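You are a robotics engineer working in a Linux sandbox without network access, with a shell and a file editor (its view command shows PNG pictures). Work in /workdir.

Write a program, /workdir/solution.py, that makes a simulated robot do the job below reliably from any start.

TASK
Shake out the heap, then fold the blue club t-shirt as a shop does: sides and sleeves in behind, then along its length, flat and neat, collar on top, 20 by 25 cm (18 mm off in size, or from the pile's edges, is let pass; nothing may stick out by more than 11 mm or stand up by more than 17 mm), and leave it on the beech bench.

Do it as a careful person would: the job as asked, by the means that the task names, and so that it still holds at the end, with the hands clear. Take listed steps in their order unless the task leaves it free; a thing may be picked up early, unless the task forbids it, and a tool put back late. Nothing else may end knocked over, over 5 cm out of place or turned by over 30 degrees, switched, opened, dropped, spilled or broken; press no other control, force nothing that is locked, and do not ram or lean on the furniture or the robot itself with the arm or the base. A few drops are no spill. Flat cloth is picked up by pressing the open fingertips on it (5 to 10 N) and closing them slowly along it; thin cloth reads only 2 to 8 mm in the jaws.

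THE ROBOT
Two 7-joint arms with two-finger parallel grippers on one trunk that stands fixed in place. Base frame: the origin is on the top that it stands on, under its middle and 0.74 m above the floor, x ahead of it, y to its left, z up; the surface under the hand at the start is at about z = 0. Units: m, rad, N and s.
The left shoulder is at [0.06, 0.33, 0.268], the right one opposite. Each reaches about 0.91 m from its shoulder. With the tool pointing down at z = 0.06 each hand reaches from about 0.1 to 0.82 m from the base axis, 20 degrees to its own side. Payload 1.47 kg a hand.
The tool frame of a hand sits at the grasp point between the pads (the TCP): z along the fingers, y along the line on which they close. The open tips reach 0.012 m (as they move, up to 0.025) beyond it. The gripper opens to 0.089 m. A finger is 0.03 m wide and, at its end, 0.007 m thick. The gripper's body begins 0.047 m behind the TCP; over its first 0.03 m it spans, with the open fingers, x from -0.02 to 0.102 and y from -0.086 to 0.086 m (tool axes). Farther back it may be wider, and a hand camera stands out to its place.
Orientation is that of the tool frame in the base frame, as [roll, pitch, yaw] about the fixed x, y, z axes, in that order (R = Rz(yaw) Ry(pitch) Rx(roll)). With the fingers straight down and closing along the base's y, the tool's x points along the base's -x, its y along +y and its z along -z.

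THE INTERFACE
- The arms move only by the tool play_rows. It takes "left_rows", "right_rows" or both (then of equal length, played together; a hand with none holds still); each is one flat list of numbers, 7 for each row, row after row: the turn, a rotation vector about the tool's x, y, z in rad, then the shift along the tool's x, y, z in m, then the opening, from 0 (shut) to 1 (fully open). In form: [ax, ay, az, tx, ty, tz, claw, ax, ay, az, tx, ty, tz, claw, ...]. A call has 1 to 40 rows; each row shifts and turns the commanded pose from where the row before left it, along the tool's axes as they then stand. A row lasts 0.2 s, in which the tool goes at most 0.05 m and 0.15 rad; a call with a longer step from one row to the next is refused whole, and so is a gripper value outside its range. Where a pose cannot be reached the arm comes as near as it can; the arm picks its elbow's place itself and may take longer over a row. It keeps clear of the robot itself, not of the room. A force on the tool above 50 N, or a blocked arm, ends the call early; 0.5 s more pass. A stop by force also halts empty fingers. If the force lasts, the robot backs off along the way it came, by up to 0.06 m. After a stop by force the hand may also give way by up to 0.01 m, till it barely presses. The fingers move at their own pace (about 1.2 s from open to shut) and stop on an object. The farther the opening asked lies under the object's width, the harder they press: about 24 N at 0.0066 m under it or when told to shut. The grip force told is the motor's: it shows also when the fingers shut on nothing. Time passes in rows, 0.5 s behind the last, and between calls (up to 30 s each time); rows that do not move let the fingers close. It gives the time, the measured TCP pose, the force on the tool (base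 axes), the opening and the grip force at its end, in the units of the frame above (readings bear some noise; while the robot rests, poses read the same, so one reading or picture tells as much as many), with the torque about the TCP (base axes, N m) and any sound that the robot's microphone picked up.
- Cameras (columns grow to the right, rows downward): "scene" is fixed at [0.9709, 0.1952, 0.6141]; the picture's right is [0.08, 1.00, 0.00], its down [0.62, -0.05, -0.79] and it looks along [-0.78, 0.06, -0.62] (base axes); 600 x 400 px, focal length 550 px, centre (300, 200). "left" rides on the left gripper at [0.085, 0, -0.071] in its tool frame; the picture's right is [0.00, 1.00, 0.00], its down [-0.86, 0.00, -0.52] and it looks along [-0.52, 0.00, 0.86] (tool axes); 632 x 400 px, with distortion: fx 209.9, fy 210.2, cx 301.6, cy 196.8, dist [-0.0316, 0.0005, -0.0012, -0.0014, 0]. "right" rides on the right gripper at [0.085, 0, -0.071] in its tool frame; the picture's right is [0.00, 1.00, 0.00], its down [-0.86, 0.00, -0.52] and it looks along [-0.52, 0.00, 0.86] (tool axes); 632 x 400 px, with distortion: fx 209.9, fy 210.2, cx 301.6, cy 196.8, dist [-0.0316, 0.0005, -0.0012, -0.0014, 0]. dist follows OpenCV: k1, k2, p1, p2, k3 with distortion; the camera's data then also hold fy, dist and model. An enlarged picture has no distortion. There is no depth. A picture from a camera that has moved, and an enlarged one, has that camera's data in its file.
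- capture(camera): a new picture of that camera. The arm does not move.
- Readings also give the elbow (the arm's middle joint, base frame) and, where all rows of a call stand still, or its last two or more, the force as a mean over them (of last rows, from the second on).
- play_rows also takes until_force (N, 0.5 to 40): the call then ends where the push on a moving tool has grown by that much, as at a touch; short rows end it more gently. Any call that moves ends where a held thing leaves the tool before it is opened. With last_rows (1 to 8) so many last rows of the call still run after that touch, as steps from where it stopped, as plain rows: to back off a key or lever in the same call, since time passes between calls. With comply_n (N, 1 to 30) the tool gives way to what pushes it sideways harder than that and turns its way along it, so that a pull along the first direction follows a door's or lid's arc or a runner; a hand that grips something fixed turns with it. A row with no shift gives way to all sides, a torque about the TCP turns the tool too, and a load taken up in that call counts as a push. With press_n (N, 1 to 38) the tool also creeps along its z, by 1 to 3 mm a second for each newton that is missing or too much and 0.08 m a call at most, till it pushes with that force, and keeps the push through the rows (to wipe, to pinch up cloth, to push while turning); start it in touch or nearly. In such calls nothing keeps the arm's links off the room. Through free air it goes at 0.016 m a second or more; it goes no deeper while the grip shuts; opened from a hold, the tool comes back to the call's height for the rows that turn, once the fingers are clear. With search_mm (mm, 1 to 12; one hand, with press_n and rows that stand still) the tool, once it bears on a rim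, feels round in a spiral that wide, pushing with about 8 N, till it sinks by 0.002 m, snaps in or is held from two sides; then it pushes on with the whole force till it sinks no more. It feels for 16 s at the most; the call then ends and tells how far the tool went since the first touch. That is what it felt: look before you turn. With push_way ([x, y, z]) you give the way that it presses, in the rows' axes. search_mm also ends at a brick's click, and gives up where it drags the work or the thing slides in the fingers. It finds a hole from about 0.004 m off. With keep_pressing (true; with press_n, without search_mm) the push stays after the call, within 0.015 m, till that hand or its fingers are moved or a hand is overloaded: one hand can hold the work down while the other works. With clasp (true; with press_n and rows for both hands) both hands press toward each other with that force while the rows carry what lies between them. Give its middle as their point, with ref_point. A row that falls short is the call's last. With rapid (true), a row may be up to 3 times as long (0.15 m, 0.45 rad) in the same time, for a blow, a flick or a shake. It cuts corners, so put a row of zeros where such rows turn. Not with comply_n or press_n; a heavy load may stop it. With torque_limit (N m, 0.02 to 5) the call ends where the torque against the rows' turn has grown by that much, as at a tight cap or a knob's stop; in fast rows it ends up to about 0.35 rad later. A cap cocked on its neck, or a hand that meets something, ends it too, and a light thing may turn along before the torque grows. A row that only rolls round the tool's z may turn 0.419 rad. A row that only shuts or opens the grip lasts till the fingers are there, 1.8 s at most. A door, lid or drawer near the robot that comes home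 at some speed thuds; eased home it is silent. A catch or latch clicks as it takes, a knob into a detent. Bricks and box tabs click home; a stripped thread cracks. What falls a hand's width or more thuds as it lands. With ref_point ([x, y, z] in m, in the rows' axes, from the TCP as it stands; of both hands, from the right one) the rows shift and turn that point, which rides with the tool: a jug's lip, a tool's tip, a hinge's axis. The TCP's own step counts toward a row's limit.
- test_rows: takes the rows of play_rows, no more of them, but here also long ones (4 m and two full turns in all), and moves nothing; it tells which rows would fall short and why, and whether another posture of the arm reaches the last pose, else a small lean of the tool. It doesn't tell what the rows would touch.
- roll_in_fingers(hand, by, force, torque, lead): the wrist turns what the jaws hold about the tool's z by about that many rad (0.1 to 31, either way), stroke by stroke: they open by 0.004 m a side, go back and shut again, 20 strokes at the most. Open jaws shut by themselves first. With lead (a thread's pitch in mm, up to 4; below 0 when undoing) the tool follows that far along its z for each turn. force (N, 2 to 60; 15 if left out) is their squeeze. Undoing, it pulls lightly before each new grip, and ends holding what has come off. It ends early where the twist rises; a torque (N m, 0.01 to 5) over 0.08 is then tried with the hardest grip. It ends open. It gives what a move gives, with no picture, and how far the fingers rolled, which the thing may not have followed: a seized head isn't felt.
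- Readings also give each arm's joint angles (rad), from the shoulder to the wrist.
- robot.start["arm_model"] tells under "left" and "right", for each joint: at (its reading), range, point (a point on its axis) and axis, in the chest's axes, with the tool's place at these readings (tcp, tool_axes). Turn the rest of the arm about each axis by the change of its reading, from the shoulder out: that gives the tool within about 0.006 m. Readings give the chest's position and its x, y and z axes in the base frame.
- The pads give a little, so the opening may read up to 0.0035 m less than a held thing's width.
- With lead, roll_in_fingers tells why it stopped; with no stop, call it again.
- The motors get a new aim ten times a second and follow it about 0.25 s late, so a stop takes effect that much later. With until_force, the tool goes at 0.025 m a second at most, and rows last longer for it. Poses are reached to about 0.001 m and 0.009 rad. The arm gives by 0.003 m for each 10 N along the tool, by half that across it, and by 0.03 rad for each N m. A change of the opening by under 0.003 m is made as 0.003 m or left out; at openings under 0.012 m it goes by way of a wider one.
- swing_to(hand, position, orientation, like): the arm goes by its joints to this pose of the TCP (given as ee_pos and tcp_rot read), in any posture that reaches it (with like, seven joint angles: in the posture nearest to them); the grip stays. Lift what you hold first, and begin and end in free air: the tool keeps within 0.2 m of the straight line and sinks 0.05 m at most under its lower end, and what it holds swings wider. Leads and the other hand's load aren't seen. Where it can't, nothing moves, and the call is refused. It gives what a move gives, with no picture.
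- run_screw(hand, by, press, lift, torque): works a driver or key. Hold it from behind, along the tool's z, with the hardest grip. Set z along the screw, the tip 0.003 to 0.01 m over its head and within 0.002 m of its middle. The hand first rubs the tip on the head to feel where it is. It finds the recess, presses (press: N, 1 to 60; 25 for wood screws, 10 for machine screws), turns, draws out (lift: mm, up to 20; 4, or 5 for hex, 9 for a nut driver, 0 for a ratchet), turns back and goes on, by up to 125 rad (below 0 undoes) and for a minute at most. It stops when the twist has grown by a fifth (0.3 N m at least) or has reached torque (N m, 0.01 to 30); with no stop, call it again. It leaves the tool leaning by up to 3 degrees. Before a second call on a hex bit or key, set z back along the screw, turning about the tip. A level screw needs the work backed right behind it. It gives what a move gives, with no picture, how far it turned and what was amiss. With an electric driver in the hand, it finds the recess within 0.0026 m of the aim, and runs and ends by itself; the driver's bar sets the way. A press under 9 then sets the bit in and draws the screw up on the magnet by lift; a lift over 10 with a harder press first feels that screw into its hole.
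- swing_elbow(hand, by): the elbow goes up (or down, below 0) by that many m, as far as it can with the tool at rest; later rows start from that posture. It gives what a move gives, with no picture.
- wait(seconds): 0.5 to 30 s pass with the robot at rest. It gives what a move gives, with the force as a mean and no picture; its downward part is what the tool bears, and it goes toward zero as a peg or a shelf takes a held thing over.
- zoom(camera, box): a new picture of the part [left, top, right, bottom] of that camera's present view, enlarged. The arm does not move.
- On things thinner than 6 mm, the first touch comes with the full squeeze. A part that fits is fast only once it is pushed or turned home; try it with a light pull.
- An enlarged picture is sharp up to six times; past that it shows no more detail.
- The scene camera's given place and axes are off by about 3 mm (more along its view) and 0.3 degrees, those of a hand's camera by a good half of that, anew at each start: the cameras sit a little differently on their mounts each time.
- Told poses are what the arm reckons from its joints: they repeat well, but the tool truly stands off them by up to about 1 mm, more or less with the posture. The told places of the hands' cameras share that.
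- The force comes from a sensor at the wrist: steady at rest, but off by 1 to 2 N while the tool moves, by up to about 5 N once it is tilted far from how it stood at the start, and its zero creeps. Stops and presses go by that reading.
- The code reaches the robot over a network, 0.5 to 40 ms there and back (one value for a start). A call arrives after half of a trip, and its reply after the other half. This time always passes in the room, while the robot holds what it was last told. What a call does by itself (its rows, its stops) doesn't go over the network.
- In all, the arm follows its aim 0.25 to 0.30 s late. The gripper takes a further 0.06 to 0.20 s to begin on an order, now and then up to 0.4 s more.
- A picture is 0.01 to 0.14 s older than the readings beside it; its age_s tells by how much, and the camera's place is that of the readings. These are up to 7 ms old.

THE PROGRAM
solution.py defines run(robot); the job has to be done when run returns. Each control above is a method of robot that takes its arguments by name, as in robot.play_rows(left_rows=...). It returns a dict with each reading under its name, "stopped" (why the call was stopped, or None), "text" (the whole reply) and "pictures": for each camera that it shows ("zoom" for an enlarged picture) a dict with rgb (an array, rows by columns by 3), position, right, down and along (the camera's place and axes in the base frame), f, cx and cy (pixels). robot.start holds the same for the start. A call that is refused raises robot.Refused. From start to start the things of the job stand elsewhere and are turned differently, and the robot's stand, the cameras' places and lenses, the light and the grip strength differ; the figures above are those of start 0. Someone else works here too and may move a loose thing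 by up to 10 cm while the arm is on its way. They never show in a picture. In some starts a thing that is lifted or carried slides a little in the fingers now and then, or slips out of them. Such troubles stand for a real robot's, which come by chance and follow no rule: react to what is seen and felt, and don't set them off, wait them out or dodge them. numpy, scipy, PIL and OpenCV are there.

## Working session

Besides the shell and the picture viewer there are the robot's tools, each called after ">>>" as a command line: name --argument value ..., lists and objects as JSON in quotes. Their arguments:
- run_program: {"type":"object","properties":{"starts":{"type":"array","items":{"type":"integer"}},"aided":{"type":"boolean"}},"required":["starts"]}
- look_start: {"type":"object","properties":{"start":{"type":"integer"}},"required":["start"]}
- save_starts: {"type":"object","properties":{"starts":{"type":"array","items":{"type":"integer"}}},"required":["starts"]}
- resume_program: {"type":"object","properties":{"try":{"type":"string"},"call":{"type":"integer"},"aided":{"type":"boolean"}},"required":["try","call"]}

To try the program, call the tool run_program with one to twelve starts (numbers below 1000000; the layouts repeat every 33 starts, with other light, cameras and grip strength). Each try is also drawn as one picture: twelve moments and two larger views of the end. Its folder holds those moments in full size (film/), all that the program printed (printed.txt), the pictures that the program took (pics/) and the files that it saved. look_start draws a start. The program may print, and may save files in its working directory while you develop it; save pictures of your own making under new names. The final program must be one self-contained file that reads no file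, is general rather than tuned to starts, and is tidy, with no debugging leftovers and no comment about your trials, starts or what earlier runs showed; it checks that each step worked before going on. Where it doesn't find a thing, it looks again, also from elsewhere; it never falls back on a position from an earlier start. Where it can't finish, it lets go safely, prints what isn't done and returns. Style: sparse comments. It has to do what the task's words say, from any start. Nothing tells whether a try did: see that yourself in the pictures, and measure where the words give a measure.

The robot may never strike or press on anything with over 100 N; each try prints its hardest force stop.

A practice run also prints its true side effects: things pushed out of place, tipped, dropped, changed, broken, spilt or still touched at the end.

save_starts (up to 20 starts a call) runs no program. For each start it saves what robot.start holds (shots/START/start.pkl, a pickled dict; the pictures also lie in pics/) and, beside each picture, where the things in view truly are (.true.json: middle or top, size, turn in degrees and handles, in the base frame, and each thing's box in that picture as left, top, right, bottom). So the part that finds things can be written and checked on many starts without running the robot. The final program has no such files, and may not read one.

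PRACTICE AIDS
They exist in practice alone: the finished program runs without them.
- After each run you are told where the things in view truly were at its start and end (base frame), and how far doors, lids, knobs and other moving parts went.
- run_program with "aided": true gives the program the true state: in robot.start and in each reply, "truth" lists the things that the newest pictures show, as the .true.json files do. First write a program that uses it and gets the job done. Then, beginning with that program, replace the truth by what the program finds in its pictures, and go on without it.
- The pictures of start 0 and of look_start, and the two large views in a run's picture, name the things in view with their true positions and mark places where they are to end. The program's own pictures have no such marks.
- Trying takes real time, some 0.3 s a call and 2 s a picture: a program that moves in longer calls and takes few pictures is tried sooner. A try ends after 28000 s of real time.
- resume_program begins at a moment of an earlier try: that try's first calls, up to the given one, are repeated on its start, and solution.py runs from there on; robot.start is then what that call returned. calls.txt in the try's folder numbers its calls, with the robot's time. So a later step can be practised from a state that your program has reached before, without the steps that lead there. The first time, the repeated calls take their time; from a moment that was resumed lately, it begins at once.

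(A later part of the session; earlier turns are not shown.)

```bash
cd /workdir && ls && wc -l src/* && cat build.sh
```

```text
__pycache__
bexp.sh
build.sh
c1.py
dev.py
ed.py
exp0.py
exp1.py
exp_cur.py
k1.py
lay.py
lib.py
mkexp.sh
mock.py
mont.py
old
pics
probe.sh
runs
shots
solution.py
src
start0
t_arc.py
t_big.py
t_brk.py
t_clear.py
t_exp.py
t_fit.py
t_fit2.py
t_flip.py
t_gap.py
t_half.py
t_half2.py
t_len.py
t_looks.py
t_map.py
t_map2.py
t_mock.py
t_mock5.py
t_neck.py
t_opt.py
t_pile.py
t_plan.py
t_rec.py
t_ref.py
t_seq.py
t_site.py
t_sites.py
t_st.py
t_sweep.py
t_terms.py
t_tub.py
t_why.py
t_x.py
x_base.py
x_half.py
   263 src/a_base.py
   378 src/b_see.py
   102 src/b_tee.py
   319 src/c_hold.py
   248 src/c_plan.py
   331 src/d_ops.py
    32 src/e1.py
    84 src/e2.py
    50 src/e3.py
    30 src/e4.py
   131 src/e5.py
   225 src/e_main.py
    37 src/kin.py
    90 src/lib0.py
    31 src/vis0.py
  2351 total
#!/bin/sh
cd /workdir && cat src/a_base.py src/b_see.py src/b_tee.py src/c_plan.py src/c_hold.py src/d_ops.py src/e_main.py > solution.py
```

```bash
cd /workdir && cat src/e_main.py
```

```text
CRAMPED = 0.06       # cost of the best folding site beyond which the tub is in the way
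MOST_MOVES = 60
ONE_FOLDING = 12     # moves that starting afresh may take


class Folder(Handler):
    """Decides from each look what to do next."""

    def __init__(self, robot):
        super().__init__(robot)
        self.sites = self.tee = self.pile = None
        self.done, self.failed, self.slides = [None], [], 0

    def survey(self):
        super().survey()
        self.sites = None

    def make_room(self):
        """Finds where the folds can be made, sliding the tub aside if there is no such place."""
        if self.bench is None:
            self.survey()
        while self.sites is None:
            self.sites = fold_sites(self.bench)
            bench = self.bench
            home = bench.tub_home or bench.tub
            if min(self.sites.values()) > CRAMPED and bench.tub and norm(bench.tub[0] - home[0]) < 0.04 and self.slides < 3:
                self.slides += 1
                goals = bench.tub_places()
                self.slide_tub(goals, dot(goals, unit(home[0] - WORK_SPOT)))

    def restore_tub(self):
        """Slides the tub back if it was moved; tells whether it is in its place."""
        home = self.bench and self.bench.tub_home
        if not home:
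            return True
        self.survey()
        for _ in range(4):
            if self.bench.tub is None:
                self.survey()
                continue
            off, goals = norm(self.bench.tub[0] - home[0]), self.bench.tub_places(self.pile)
            goals = goals[norm(goals - home[0]) < off - 0.012]
            if off < 0.025 or not len(goals):
                break
            self.slide_tub(goals, -10 * norm(goals - home[0]))
        return bool(self.bench.tub) and norm(self.bench.tub[0] - home[0]) < 0.045

    def repeats(self, kind):
        return len(list(itertools.takewhile(lambda k: k == kind, self.done[::-1])))

    def detour(self, site):
        """What folding at this site costs over the best one, counted in moves."""
        return 30 * (self.sites[site] - min(self.sites.values()))

    def identify(self, shape):
        """How the shirt lies, if that can be told."""
        if self.done[-1] in ("first", "second"):
            tee = self.tee.snug(shape)
            tee.rate(shape)
            note("  expected", tee.score, tee.spill, tee.front)  # dev
            if tee.spill < 0.006:
                return tee
        if self.done[-1] not in ("cone", None) and shape.area > 0.07:
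            tee = recognise(shape)
            note("  tee", tee.score, tee.front, tee.printed * 1e3)  # dev
            if tee.score > 0.6:
                return tee

    def folds(self, shape, tee):
        """The folds that the shirt is ready for, best first."""
        if not tee or len(self.failed) >= 6:
            return []
        if self.done[-1] in ("first", "second") and self.repeats("second") < 3:
            flips = half_folds(shape, self.tee.up) or second_sides(shape, self.tee)
            if flips:
                return sorted(flips, key=lambda flip: flip.strain(self.bench))
        holds = [hold for side in (tee, tee.other_side()) if tee.front for hold in first_sides(shape, side)]
        note("  first", *[(hold.site, round(self.detour(hold.site), 2), round(float(pinch_poses(self.bench, hold.grips)[1]), 3)) for hold in holds])  # dev
        return [hold for hold in sorted(holds, key=lambda hold: self.sites[hold.site])
                if self.detour(hold.site) < 1.2 and pinch_poses(self.bench, hold.grips)[1] < 0.07]

    def side_holds(self, shape, tee):
        """Holds by one side, each with the number of moves that the job is then likely to take."""
        doubt = np.interp(tee.score, (0.6, 0.85), (1, 0)) * (self.done[-1] not in ("first", "second"))
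        doubt += 0.7 * over(self.repeats("side"), 2)
        for side in (tee, tee.other_side()):
            for (a, hem), (b, top) in itertools.product(*side_anchors(shape, side)):
                stale = sum(norm(grip.xy - xy) < 0.04 for grip in (hem, top) for xy in self.held) * (self.done[-1] == "side")
                risk = 2 * (1 - min(a, b)) + 0.5 * (1 - max(a, b)) + 12 * abs(hem.own[0] - top.own[0]) + 0.35 * stale
                for pair, swap in itertools.product(((hem, top), (top, hem)), (False, True)):
                    hold = SideHold(*pair, side, swap)
                    hand, turn = hold.site
                    ahead = min(self.detour((hand, turn)), 1 + self.detour((hand, -turn)), 2.5)
                    if min(a, b) > 0.25 and norm(hold.line) > 0.15:
                        yield 4 + ahead + doubt + risk, hold

    def blind_holds(self, shape):
        """Holds by corners, the farther from where the shirt last hung the better."""
        corners, held = shape.corners, self.held
        if len(held) == 2:
            depths = [abs(dot(c.xy - held[0], perp(unit(held[0] - held[1])))) for c in corners]
        else:
            depths = [norm(c.xy - (held[0] if held else shape.middle)) for c in corners]
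        ends = [min(corners, key=lambda c: norm(c.xy - xy)) for xy in held]
        for corner, depth in zip(corners, depths):
            stale = 1 - (depth / max(depths)) ** 3 * np.interp(corner.turn, (0.6, 1.5), (0.7, 1))
            for hand in HANDS:
                yield 6.5 + stale, Cone(hand, corner_grip(corner))
            for end, s in itertools.product(ends, (1, -1)):
                span = norm(corner.xy - end.xy)
                if len(held) == 1:
                    moves = 5.3 + np.interp(span, (0.3, 0.4, 0.5), (9, 2.2, 0))
                else:
                    moves = 5.9 + np.interp(span, (0.15, 0.28, 0.38, 0.5), (9, 0, 0, 0.3)) + 20 * over(0.17, depth) + 0.4 * (self.repeats("blind") - 1)
                if moves < 8:
                    yield moves + 2 * stale, BlindHold(*(corner_grip(c) for c in (corner, end)[::s]))

    def spreads(self, shape, tee):
        """The holds that may open the shirt further, most promising first."""
        queue, laying = [], {}
        for moves, hold in [*self.blind_holds(shape), *(self.side_holds(shape, tee) if tee else ())]:
            cost = pinch_poses(self.bench, hold.grips)[1]
            tried = sum(norm(g.xy - xy) < 0.015 for g in hold.grips.values() for xy in self.failed)
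            if cost < (0.25 if hold.kind == "cone" else 0.1):
                queue.append((moves + 15 * cost + 0.6 * tried + 1.5 * bool(tee and hold.kind != "side"), hold))
        while queue:
            queue.sort(key=lambda option: option[0] + 6 * laying.get(option[1].sort, 0))
            hold = queue[0][1]
            if hold.sort in laying:
                note("  option", hold.sort, float(queue[0][0]), float(laying[hold.sort]), *[x for g in hold.grips.values() for x in (g.xy, g.own)])  # dev
                yield queue.pop(0)[1]
            else:
                laying[hold.sort] = hold.plans(self.bench)[0].cost
                note("    planned", hold.sort, float(queue[0][0]), float(laying[hold.sort]))  # dev

    def attempt(self, hold):
        """Makes a move at the first of its places that the arms can reach; False if there is none."""
        make = self.flip if isinstance(hold, Flip) else self.cone if isinstance(hold, Cone) else self.carry
        for plan in hold.plans(self.bench)[:3]:
            note("  try", hold.kind, float(plan.cost), getattr(hold, "pull", ""), *(plan[1:] if isinstance(plan, Place) else [x for w in plan.ways.values() for x in (w[0], w[-1])]))  # dev
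            try:
                made = make(hold, plan)
            except Trouble:
                self.failed += [g.xy for g in getattr(plan, "grips", hold.grips).values()]
                raise
            if made:
                note("DID", hold.kind, self.arms.state["clock"])  # dev
                if hold.kind == "first":
                    self.tee = hold.laid(plan)
                self.done, self.failed = self.done + [hold.kind], []
                return True
        return False

    def act(self, shape):
        """Makes the next fold, or else the best move toward it."""
        self.make_room()
        self.pile, tee = None, self.identify(shape)
        folds = self.folds(shape, tee)
        if any(map(self.attempt, folds)):
            return
        if folds:
            fold = folds[0]
            self.bench.shunned.append(self.tee if isinstance(fold, Flip) else fold.laid(fold.plans(self.bench)[0]))
            self.sites = fold_sites(self.bench)
        if not any(map(self.attempt, itertools.islice(self.spreads(shape, tee), 14))):
            raise Trouble("no part of the shirt is within reach")

    def finish(self):
        """Pats the pile flat, unless it is past mending; gives its worst measure as a share of what is let pass."""
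        while True:
            pile = self.pile = self.inspect(-self.tee.up)
            pats, self.spot = self.repeats("pat"), pile.middle
            spoilt = pile.off_size > 0.035 or pile.proud.max() > 0.025 or np.abs(pile.collar).max() > 0.026
            with_fold = pats == 0 or pats < 3 and pile.size[1] < LENGTH - 0.01
            if spoilt or pats == 4 or not with_fold and pile.rise.max() < 0.011:
                break
            self.done.append("pat")
            if not self.pat(pile, with_fold):
                break
        self.side_views()  # dev
        return pile.flaw()

    def side_views(self):  # dev
        pic = self.arms.picture("scene")  # dev
        c = np.clip(project(pic, np.r_[self.spot, 0]), (105, 70), (495, 330))  # dev
        self.arms.zoom("scene", [*(c - (105, 70)), *(c + (105, 70))])  # dev

    def work(self):
        """Spreads and folds the shirt until its pile is neat; False if it never is."""
        for moves_left in range(MOST_MOVES, 0, -1):
            try:
                self.make_room()
                shape = self.look()
                if self.done[-1] in ("half", "pat"):
                    flaw = self.finish()
                    note("GOOD" if flaw < 0.9 else "BAD", flaw)  # dev
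                    if time.time() - T0 > LIMIT - 1500: moves_left = 0  # dev
                    if flaw < 0.9 or moves_left < ONE_FOLDING:
                        return flaw < 1
                    self.done.append("rejected")
                    continue
                if self.done[-1] in ("first", "second"): self.side_views()  # dev
                if time.time() - T0 > LIMIT + 900 * (self.done[-1] in ("first", "second")): break  # dev
                self.act(shape)
            except self.mishaps as mishap:
                note("TROUBLE", str(mishap), "" if isinstance(mishap, Trouble) else traceback.format_exc())  # dev
                self.recover()
        return False


LIMIT = 7000  # dev
def run(robot):
    folder = Folder(robot)
    try:
        if not folder.work():
            print("Not done: the shirt is not folded neatly.")
        if not folder.restore_tub():
            print("Not done: the tub is not back in its place.")
    except (Stuck, *folder.mishaps) as reason:
        note("STUCK", traceback.format_exc())  # dev
        print(f"Not done: {reason}.")
        folder.recover()
    folder.rest()
```

```bash
cd /workdir && cat src/c_hold.py
```

```text
EMPTY = 0.0007       # jaws narrower than this hold nothing
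OPEN = 0.5           # opening from which a pinch closes
LOOSE = 0.18         # opening at which the fingers stroke an edge flat
CREST = 0.018        # height of the pinched ridge over the fingertips
HEM_EDGE, TOP_EDGE = np.array([0.112, 0]), np.array([0.112, 0.463])
INSET = np.array([0, 0.016])
Plan = namedtuple("Plan", "cost grips ways")


class Grip:
    """A pinch at xy that raises a ridge along the given direction; the hand drifts by shift as it closes."""

    def __init__(self, xy, ridge, shift=(0, 0), own=None, claw=OPEN):
        self.xy, self.ridge, self.shift, self.own, self.claw = xy, ridge, np.array(shift, float), own, claw


def corner_grip(corner, own=None):
    return Grip(corner.xy - 0.019 * corner.out, corner.out, -0.007 * corner.out, own)


def pinch_poses(bench, grips):
    poses, cost = upright(bench, {h: (g.xy, 0.008, g.ridge) for h, g in grips.items()})
    return {h: lifted(p + bite(p), claw=grips[h].claw) for h, p in poses.items()}, cost


class Flip:
    """Two pinches on an edge, carried over a fold while the rest stays on the bench, and then stroked flat."""

    nip, tucked = 0.03, 0.034   # cloth that a pinch gathers, and how far from the edge it ends
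    dip, firm = 0.0, EMPTY      # tilt that lowers the outer finger, and the least gap of a sound hold

    def __init__(self, edges, toward, arcs, stroke, sink=0.0):
        self.toward, half = toward, self.nip / 2
        outward = perp(toward) * col(np.sign(dot(edges[0] - edges[1], perp(toward))))
        self.grips = [Grip(edge + (self.tucked - half) * toward, s * outward, half * toward, claw=self.nip / 0.089)
                      for edge, s in zip(edges, (1, -1))]
        self.paths = [[(0, 0.008)] + [(half + x, z) for x, z in (*arc, (arc[-1][0] + stroke, arc[-1][1] - sink))]
                      for arc in arcs]

    def dealt(self, bench, steps):
        """For both ways of dealing out the hands: the strain at these steps, the grips, and each hand's poses."""
        for order in (HANDS, HANDS[::-1]):
            found = [upright(bench, {h: (g.xy + col(path[i][0]) * self.toward, path[i][1], g.ridge)
                                     for h, g, path in zip(order, self.grips, self.paths)}, 0.02) for i in steps]
            ways = {h: np.array([poses[h] for poses, _ in found]) for h in HANDS}
            cost = sum(np.min([awkwardness(bench, h, w + [0, 0, 0, turn, 0, 0, 0]) for turn in self.turns], 0) for h, w in ways.items())
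            yield Plan(cost + sum(f[1] for f in found), dict(zip(order, self.grips)), ways)

    def strain(self, bench):
        return np.min([plan.cost for plan in self.dealt(bench, self.telling)], 0)

    def reaching(self, hand, p):
        """The pose, leaning across the ridge too if the arm would otherwise be stretched."""
        options = p + col([0, 0.15, -0.15, 0.3, -0.3, 0.45, -0.45]) * np.r_[np.zeros(4), self.toward, 0]
        return options[np.argmin(over(arm_points(hand, options)[1], ARM - 0.005))]

    def plans(self, bench):
        steps = range(len(self.paths[0]))
        found = sorted(self.dealt(bench, steps), key=lambda plan: plan.cost)
        for plan, hand in itertools.product(found, HANDS):
            first, *rest = (p + bite(plan.ways[hand][0]) for p in plan.ways[hand])
            rest = [self.reaching(hand, lifted(p, p[2] + 0.012 * norm(p[4:6]))) for p in rest]
            plan.ways[hand] = [first + np.r_[np.zeros(4), self.dip * self.toward, self.nip / 0.089], *rest]
        return [plan for plan in found if plan.cost < 0.08 * len(steps)]


class SecondSide(Flip):
    """The side that still lies open goes over the fold line, by its hem corner and its sleeve."""
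    kind, telling, turns = "second", (0, -1), (0, np.pi)

    def __init__(self, edges, fold, toward):
        radii = [dot(fold - edge, toward) - self.tucked for edge in edges]
        arcs = [[(x * radius, z * radius + low * x / 2) for x, z in ((0.4, 0.45), (1, 0.85), (1.6, 0.5), (2, 0))]
                for radius, low in zip(radii, (0.014, 0.018))]
        super().__init__(edges, toward, arcs, 0.045)


class HalfFold(Flip):
    """The shoulders rise and draw back by pull, so that the hem slides after them, and then go down on the hem."""
    kind, telling, turns = "half", (0, 2, -2, -1), (0,)
    nip, tucked, dip, firm = 0.045, 0.049, 0.1, 0.0026
    PULLS = (0, 0.05, 0.1)
    ARC, STROKE, INSET_U = 0, 0.07, 0.022  # dev

    def __init__(self, edges, hem, collar, toward, pull):
        self.root, self.pull = (edges[0] + edges[1]) / 2 + self.tucked * toward, pull
        self.hem = hem - (0.105 + pull) * toward
        end = dot(self.hem - self.root, toward) - dot(self.root - collar, toward) - 0.016
        arc = [(0, 0.1), (-pull, 0.23), (end - 0.2, 0.2), (end - 0.09, 0.125), (end - 0.03, 0.06), (end, 0.03)]
        super().__init__(edges, toward, [arc, arc], self.STROKE, 0.007)

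    def strain(self, bench):
        pile = np.array([self.hem + u * perp(self.toward) - v * self.toward
                         for u in np.linspace(-0.1, 0.1, 5) for v in np.linspace(0, 0.24, 5)])
        taken = bench.in_tubs_place(pile).max(0)
        lacking = over(0.012, bench.room(pile)).max(0)
        return super().strain(bench) + 0.1 * self.pull + 0.3 * over(taken, 0) + 4 * over(taken, 0.02) + 2 * lacking

    def following(self, p, hem):
        """The pose moved and turned along with the hem, which has slid to where it is seen."""
        turn = wrap(heading(hem - self.root) - heading(self.hem - self.root))
        return pose(hem + (p[:2] - self.hem) @ np.array([way(turn), perp(way(turn))]), p[2], p[3] + turn, p[4:6])


class Cone:
    """One pinch to hang the shirt from."""
    kind = "cone"

    def __init__(self, hand, grip):
        self.hand, self.grips = hand, {hand: grip}
        self.sort = self.kind, hand

    def plans(self, bench):
        return plan_cone(bench, self.hand, HANDS)


class Hold:
    """Two pinches and how the cloth is to be laid down, in (toward the left hand, behind the hands)."""
    taut, shakes, wipe, sides, farthest = True, 2, 0.0, (1, -1), {}

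    def __init__(self, left, right):
        self.grips = {"left": left, "right": right}
        self.line = left.xy - right.xy
        self.span = norm(self.line)

    def plans(self, bench):
        return plan_lay(bench, self)

    def paths(self, width):
        """For each hand its steps as (across, behind, height); neither goes farther back than its cloth needs."""
        behind, z = np.array(self.path).T
        behind = {h: np.minimum(behind, self.farthest.get(h, 1)) for h in HANDS}
        half = np.sqrt(width ** 2 - (behind["left"] - behind["right"]) ** 2) / 2
        return {h: np.c_[SIDE[h] * half, behind[h], z] for h in HANDS}

    def swept(self):
        """Where the hanging cloth comes down to the height of things on the bench."""
        left, right = (path[::-1] for path in self.paths(self.span).values())
        points = []
        for across, drop, _ in self.cloth:
            line = right + (left - right) * (0.5 + across / self.span)
            points.append((across, np.interp(drop + TUB_Z, line[:, 2], line[:, 1])))
        return points


class BlindHold(Hold):
    """By two corners of unknown kind."""
    kind = sort = "blind"

    def __init__(self, left, right):
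        super().__init__(left, right)
        self.span = min(self.span + 0.02, 0.54)
        self.drop = np.interp(self.span, (0.32, 0.5), (0.43, 0.32))
        self.path = trailing(self.drop, 0.07)
        self.cloth = [(x * np.interp(b, (0, 1), (self.span / 2 + 0.02, 0.15)), b * self.drop, 1 - 0.5 * b)
                      for x in (-1, -0.5, 0, 0.5, 1) for b in (0, 0.33, 0.67, 1)]

    def look_ahead(self, places):
        for s in (1, -1):
            ends = [placed(places, s * self.span / 2, 0), placed(places, -s * 0.1, 0.25)]
            places.cost += 0.6 * pinch_strain(places.bench, *ends[::s], unit(ends[0] - ends[1]))


class SideHold(Hold):
    """By the hem and the shoulder of one side, to lay the shirt front up with the other side trailing flat.

    With swap it is laid so that the hands can change ends for the next hold."""
    kind, front, drag = "side", True, 0.08

    def __init__(self, left, right, tee, swap=False):
        super().__init__(left, right)
        self.span, self.middle = norm(left.own - right.own), (left.own + right.own) / 2
        across = unit(left.own - right.own)
        self.axes = np.array([across, perp(across) * np.sign(across[1])])
        self.collar_hand = HANDS[bool(across[1] < 0) != swap]
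        self.path = trailing(self.local(TEE)[:, 1].max(), self.drag)
        z = np.clip(self.local(HEM * [-1, 1])[1] + 0.03, self.path[1][1], self.path[0][1])
        behind = np.interp(z, *np.array(self.path)[::-1].T[::-1])
        self.path.insert(1, (behind, z))
        self.farthest = {HANDS[bool(across[1] > 0)]: behind}
        body = [(u, v, 0.7) for u in (-0.177, -0.09, 0, 0.12) for v in (0, 0.12, 0.24, 0.35, 0.47)]
        sleeve = [(-u, v, 0.4) for u, v in (CUFF, SLEEVE, (0.22, 0.4))]
        self.cloth = [(*self.local((u, v)), weight) for u, v, weight in body + sleeve]
        same_face = 1 if dot(perp(-tee.right), self.line) > 0 else -1
        self.sides = [same_face if tee.front == self.front else -same_face]
        self.site = self.collar_hand, -self.sides[0] if swap else self.sides[0]
        self.sort = self.site, swap

    def local(self, uv):
        return (np.array(uv) - self.middle) @ self.axes.T - [0, CREST]

    def laid(self, place):
        """The shirt as it will lie, with the trailing side as its right."""
        hem, up, right = (placed(place, *self.local(uv)) for uv in ((0, 0), (0, 1), (-1, 0)))
        return Tee(hem, up - hem, right - hem, self.front)

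    def look_ahead(self, places):
        tee = self.laid(places)
        ends = [tee.at(TOP_EDGE - INSET), tee.at(HEM_EDGE + INSET)]
        places.cost += 3 * pinch_strain(places.bench, *ends[::SIDE[self.collar_hand]], tee.up)


class FirstSide(SideHold):
    """By the ends of a fold line, to lay the shirt front down with that side lying folded on its back."""
    kind, taut, shakes, wipe, front, drag = "first", False, 1, 0.03, False, 0.06

    def __init__(self, left, right, tee):
        super().__init__(left, right, tee)
        self.path[-1] = (0, 0.01)

    def look_ahead(self, places):
        bench, tee = places.bench, self.laid(places)
        for failed in bench.shunned:
            places.cost += 0.05 * np.exp(-((norm(tee.hem - failed.hem) + 0.3 * norm(tee.up - failed.up)) / 0.06) ** 2)
        edges = [tee.at(HEM + [0, 0.02]), tee.at(SLEEVE)]
        places.cost += 1.5 * SecondSide(edges, tee.at((WIDTH / 2, 0)), -tee.right).strain(bench)
        places.keep(1800)
        tee = self.laid(places)
        strip = [tee.at((u, 0.473)) for u in (-0.08, 0.08)], tee.hem, tee.at((0, COLLAR[1])), -tee.up
        places.cost += 1.5 * np.min([HalfFold(*strip, pull).strain(bench) for pull in HalfFold.PULLS], 0)


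def fold_sites(bench):
    """What the whole fold would cost, for each hand at the collar and each way of laying the first side."""
    costs = {}
    for hand, s in itertools.product(HANDS, (1, -1)):
        tee = Tee(np.zeros(2), np.array([0, 1.0]), np.array([s, 0.0]), True)
        ends = [Grip(tee.at(own), tee.up, own=own) for own in (TOP_EDGE - INSET, HEM_EDGE + INSET)]
        hold = FirstSide(*ends[::SIDE[hand]], tee)
        costs[hold.site] = plan_lay(bench, hold)[0].cost
    note("SITES", {k: round(float(v), 3) for k, v in costs.items()})  # dev
    return costs


def edge_anchor(shape, tee, own):
    """How surely the seen outline runs along the flat shirt's hem or shoulder at own, and a pinch there."""
    part = np.argsort(norm(TEE_RING - own))[:7]
    weight, seen = tee.match(shape, part, 0.016)
    up = np.array([0, 1 if own[1] > 0.2 else -1])
    out = tee.turned(up)
    point = tee.at(own) + out * np.median(dot(seen - tee.at(TEE_RING[part]), out))
    return np.mean(weight), Grip(point - INSET[1] * out, out, own=own - INSET * up)


def corner_anchor(shape, tee, own):
    """How well a seen corner matches that one of the flat shirt, and a pinch there."""
    out = unit(own - [0, 0.2])

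    def match(corner):
        return np.exp(-(norm(corner.xy - tee.at(own)) / 0.085) ** 2 - (1 - dot(corner.out, tee.turned(out))) ** 2 / 0.3)

    corner = max(shape.corners, key=match)
    return match(corner), corner_grip(corner, own - 0.019 * out)


def side_anchors(shape, tee):
    """The likeliest pinches at the hem and at the shoulder of the shirt's right side, as (sureness, grip)."""
    def best(anchors, shares):
        return sorted(((share * sure, grip) for (sure, grip), share in zip(anchors, shares)), key=lambda a: -a[0])[:3]

    hem = [edge_anchor(shape, tee, np.array([u, 0])) for u in (0.075, 0.1, 0.125, 0.15)] + [corner_anchor(shape, tee, HEM)]
    top = [edge_anchor(shape, tee, np.array([u, np.interp(u, (0.066, SEAM[0], SLEEVE[0]), (0.478, SEAM[1], SLEEVE[1]))]))
           for u in (0.075, 0.1, 0.135, 0.18)] + [corner_anchor(shape, tee, SLEEVE)]
    return best(hem, (0.8, 1, 0.97, 0.9, 0.85)), best(top, (0.85, 1, 0.95, 0.75, 0.45))


def flat_side(shape, tee):
    """The outline fitted to the hem, side and shoulder on its right, and how well each of them fits."""
    u, v = TEE_RING.T
    stretches = ((v < 0.002) & (u > -0.03), (np.abs(u - HEM[0]) < 0.002) & (v < 0.27), (v > 0.43) & (u > -0.03) & (u < 0.18))
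    snug = tee.snug(shape, np.any(stretches, 0), (0.02, 0.015, 0.01, 0.008, 0.008))
    fits = [snug.match(shape, part, 0.008)[0].mean() for part in stretches]
    note("  flat side", np.array(fits))  # dev
    return snug, np.array(fits)


def first_sides(shape, tee):
    """The holds at the fold line of the right side, if that side lies flat and square."""
    tee, fits = flat_side(shape, tee)
    sure, grips = zip(*(edge_anchor(shape, tee, own) for own in (HEM_EDGE, TOP_EDGE)))
    note("  fold line", np.array(sure))  # dev
    return [FirstSide(*grips[::s], tee) for s in (1, -1) if (fits > [0.75, 0.8, 0.45]).all() and min(sure) > 0.75]


def second_sides(shape, tee):
    """The fold of the open side, if the first side lies straight and the open one flat."""
    tee, fits = flat_side(shape, tee)
    own, out = tee.own(shape.outline), shape.out @ np.array([tee.right, tee.up]).T
    folded = own[(own[:, 0] < -0.05) & (own[:, 1] > 0.03) & (own[:, 1] < 0.43)]
    if fits.min() < 0.4 or len(folded) < 100:
        return []
    slope, offset = np.polyfit(folded[:, 1], folded[:, 0], 1)
    wavy = np.abs(folded[:, 0] - offset - slope * folded[:, 1]).max()
    ends = offset + slope * np.array([0, TOP_EDGE[1]])
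    spill = -TEE_GRID.at(TEE_DEPTH, own).min()
    sleeve = np.argmax(own[:, 0] - 0.5 * np.abs(own[:, 1] - SLEEVE[1]))
    note("FIRST", fits, wavy, ends, spill, own[sleeve])  # dev
    if wavy > 0.012 or np.abs(ends + WIDTH / 2).max() > 0.019 or np.ptp(ends) > 0.024 or own[sleeve, 0] < 0.2:
        return []
    side = own[(out[:, 0] > 0.7) & (own[:, 0] > 0.13) & (np.abs(own[:, 1] - 0.03) < 0.02), 0]
    edges = [tee.at((np.median(side) if len(side) else HEM[0], 0.02)), shape.outline[sleeve] - 0.004 * tee.right]
    toward = -unit(tee.turned((1, -slope)))
    return [SecondSide(edges, tee.at((offset, 0)) - (WIDTH - 0.003) * toward, toward)]


def half_folds(shape, up):
    """The folds along the length, if the side folds have left a neat strip."""
    box = Box(shape, up)
    own = box.outline
    note("STRIP", box.size, box.proud, box.filled, [np.round([own[m, 0].min(), own[m, 0].max()], 3).tolist() for m in (np.abs(own[:, 1] - v) < 0.02 for v in (-0.2, -0.1, 0, 0.1, 0.19)) if m.any()])  # dev
    if abs(box.size[0] - WIDTH) > 0.014 or box.size[1] < 0.46 or max(box.proud[0], box.proud[2]) > 0.012:
        return []
    top = own[own[:, 1] > box.size[1] / 2 - 0.06]
    sides = own[np.abs(own[:, 1] - box.size[1] / 2 + 0.055) < 0.015, 0]
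    edges = [box.at(u, top[np.argsort(np.abs(top[:, 0] - u))[:5], 1].max()) for u in (sides.min() + HalfFold.INSET_U, sides.max() - HalfFold.INSET_U)]
    hem, collar = box.at(0, -box.size[1] / 2), box.at(0, top[:, 1].max())
    return [HalfFold(edges, hem, collar, -box.up, pull) for pull in HalfFold.PULLS]
```

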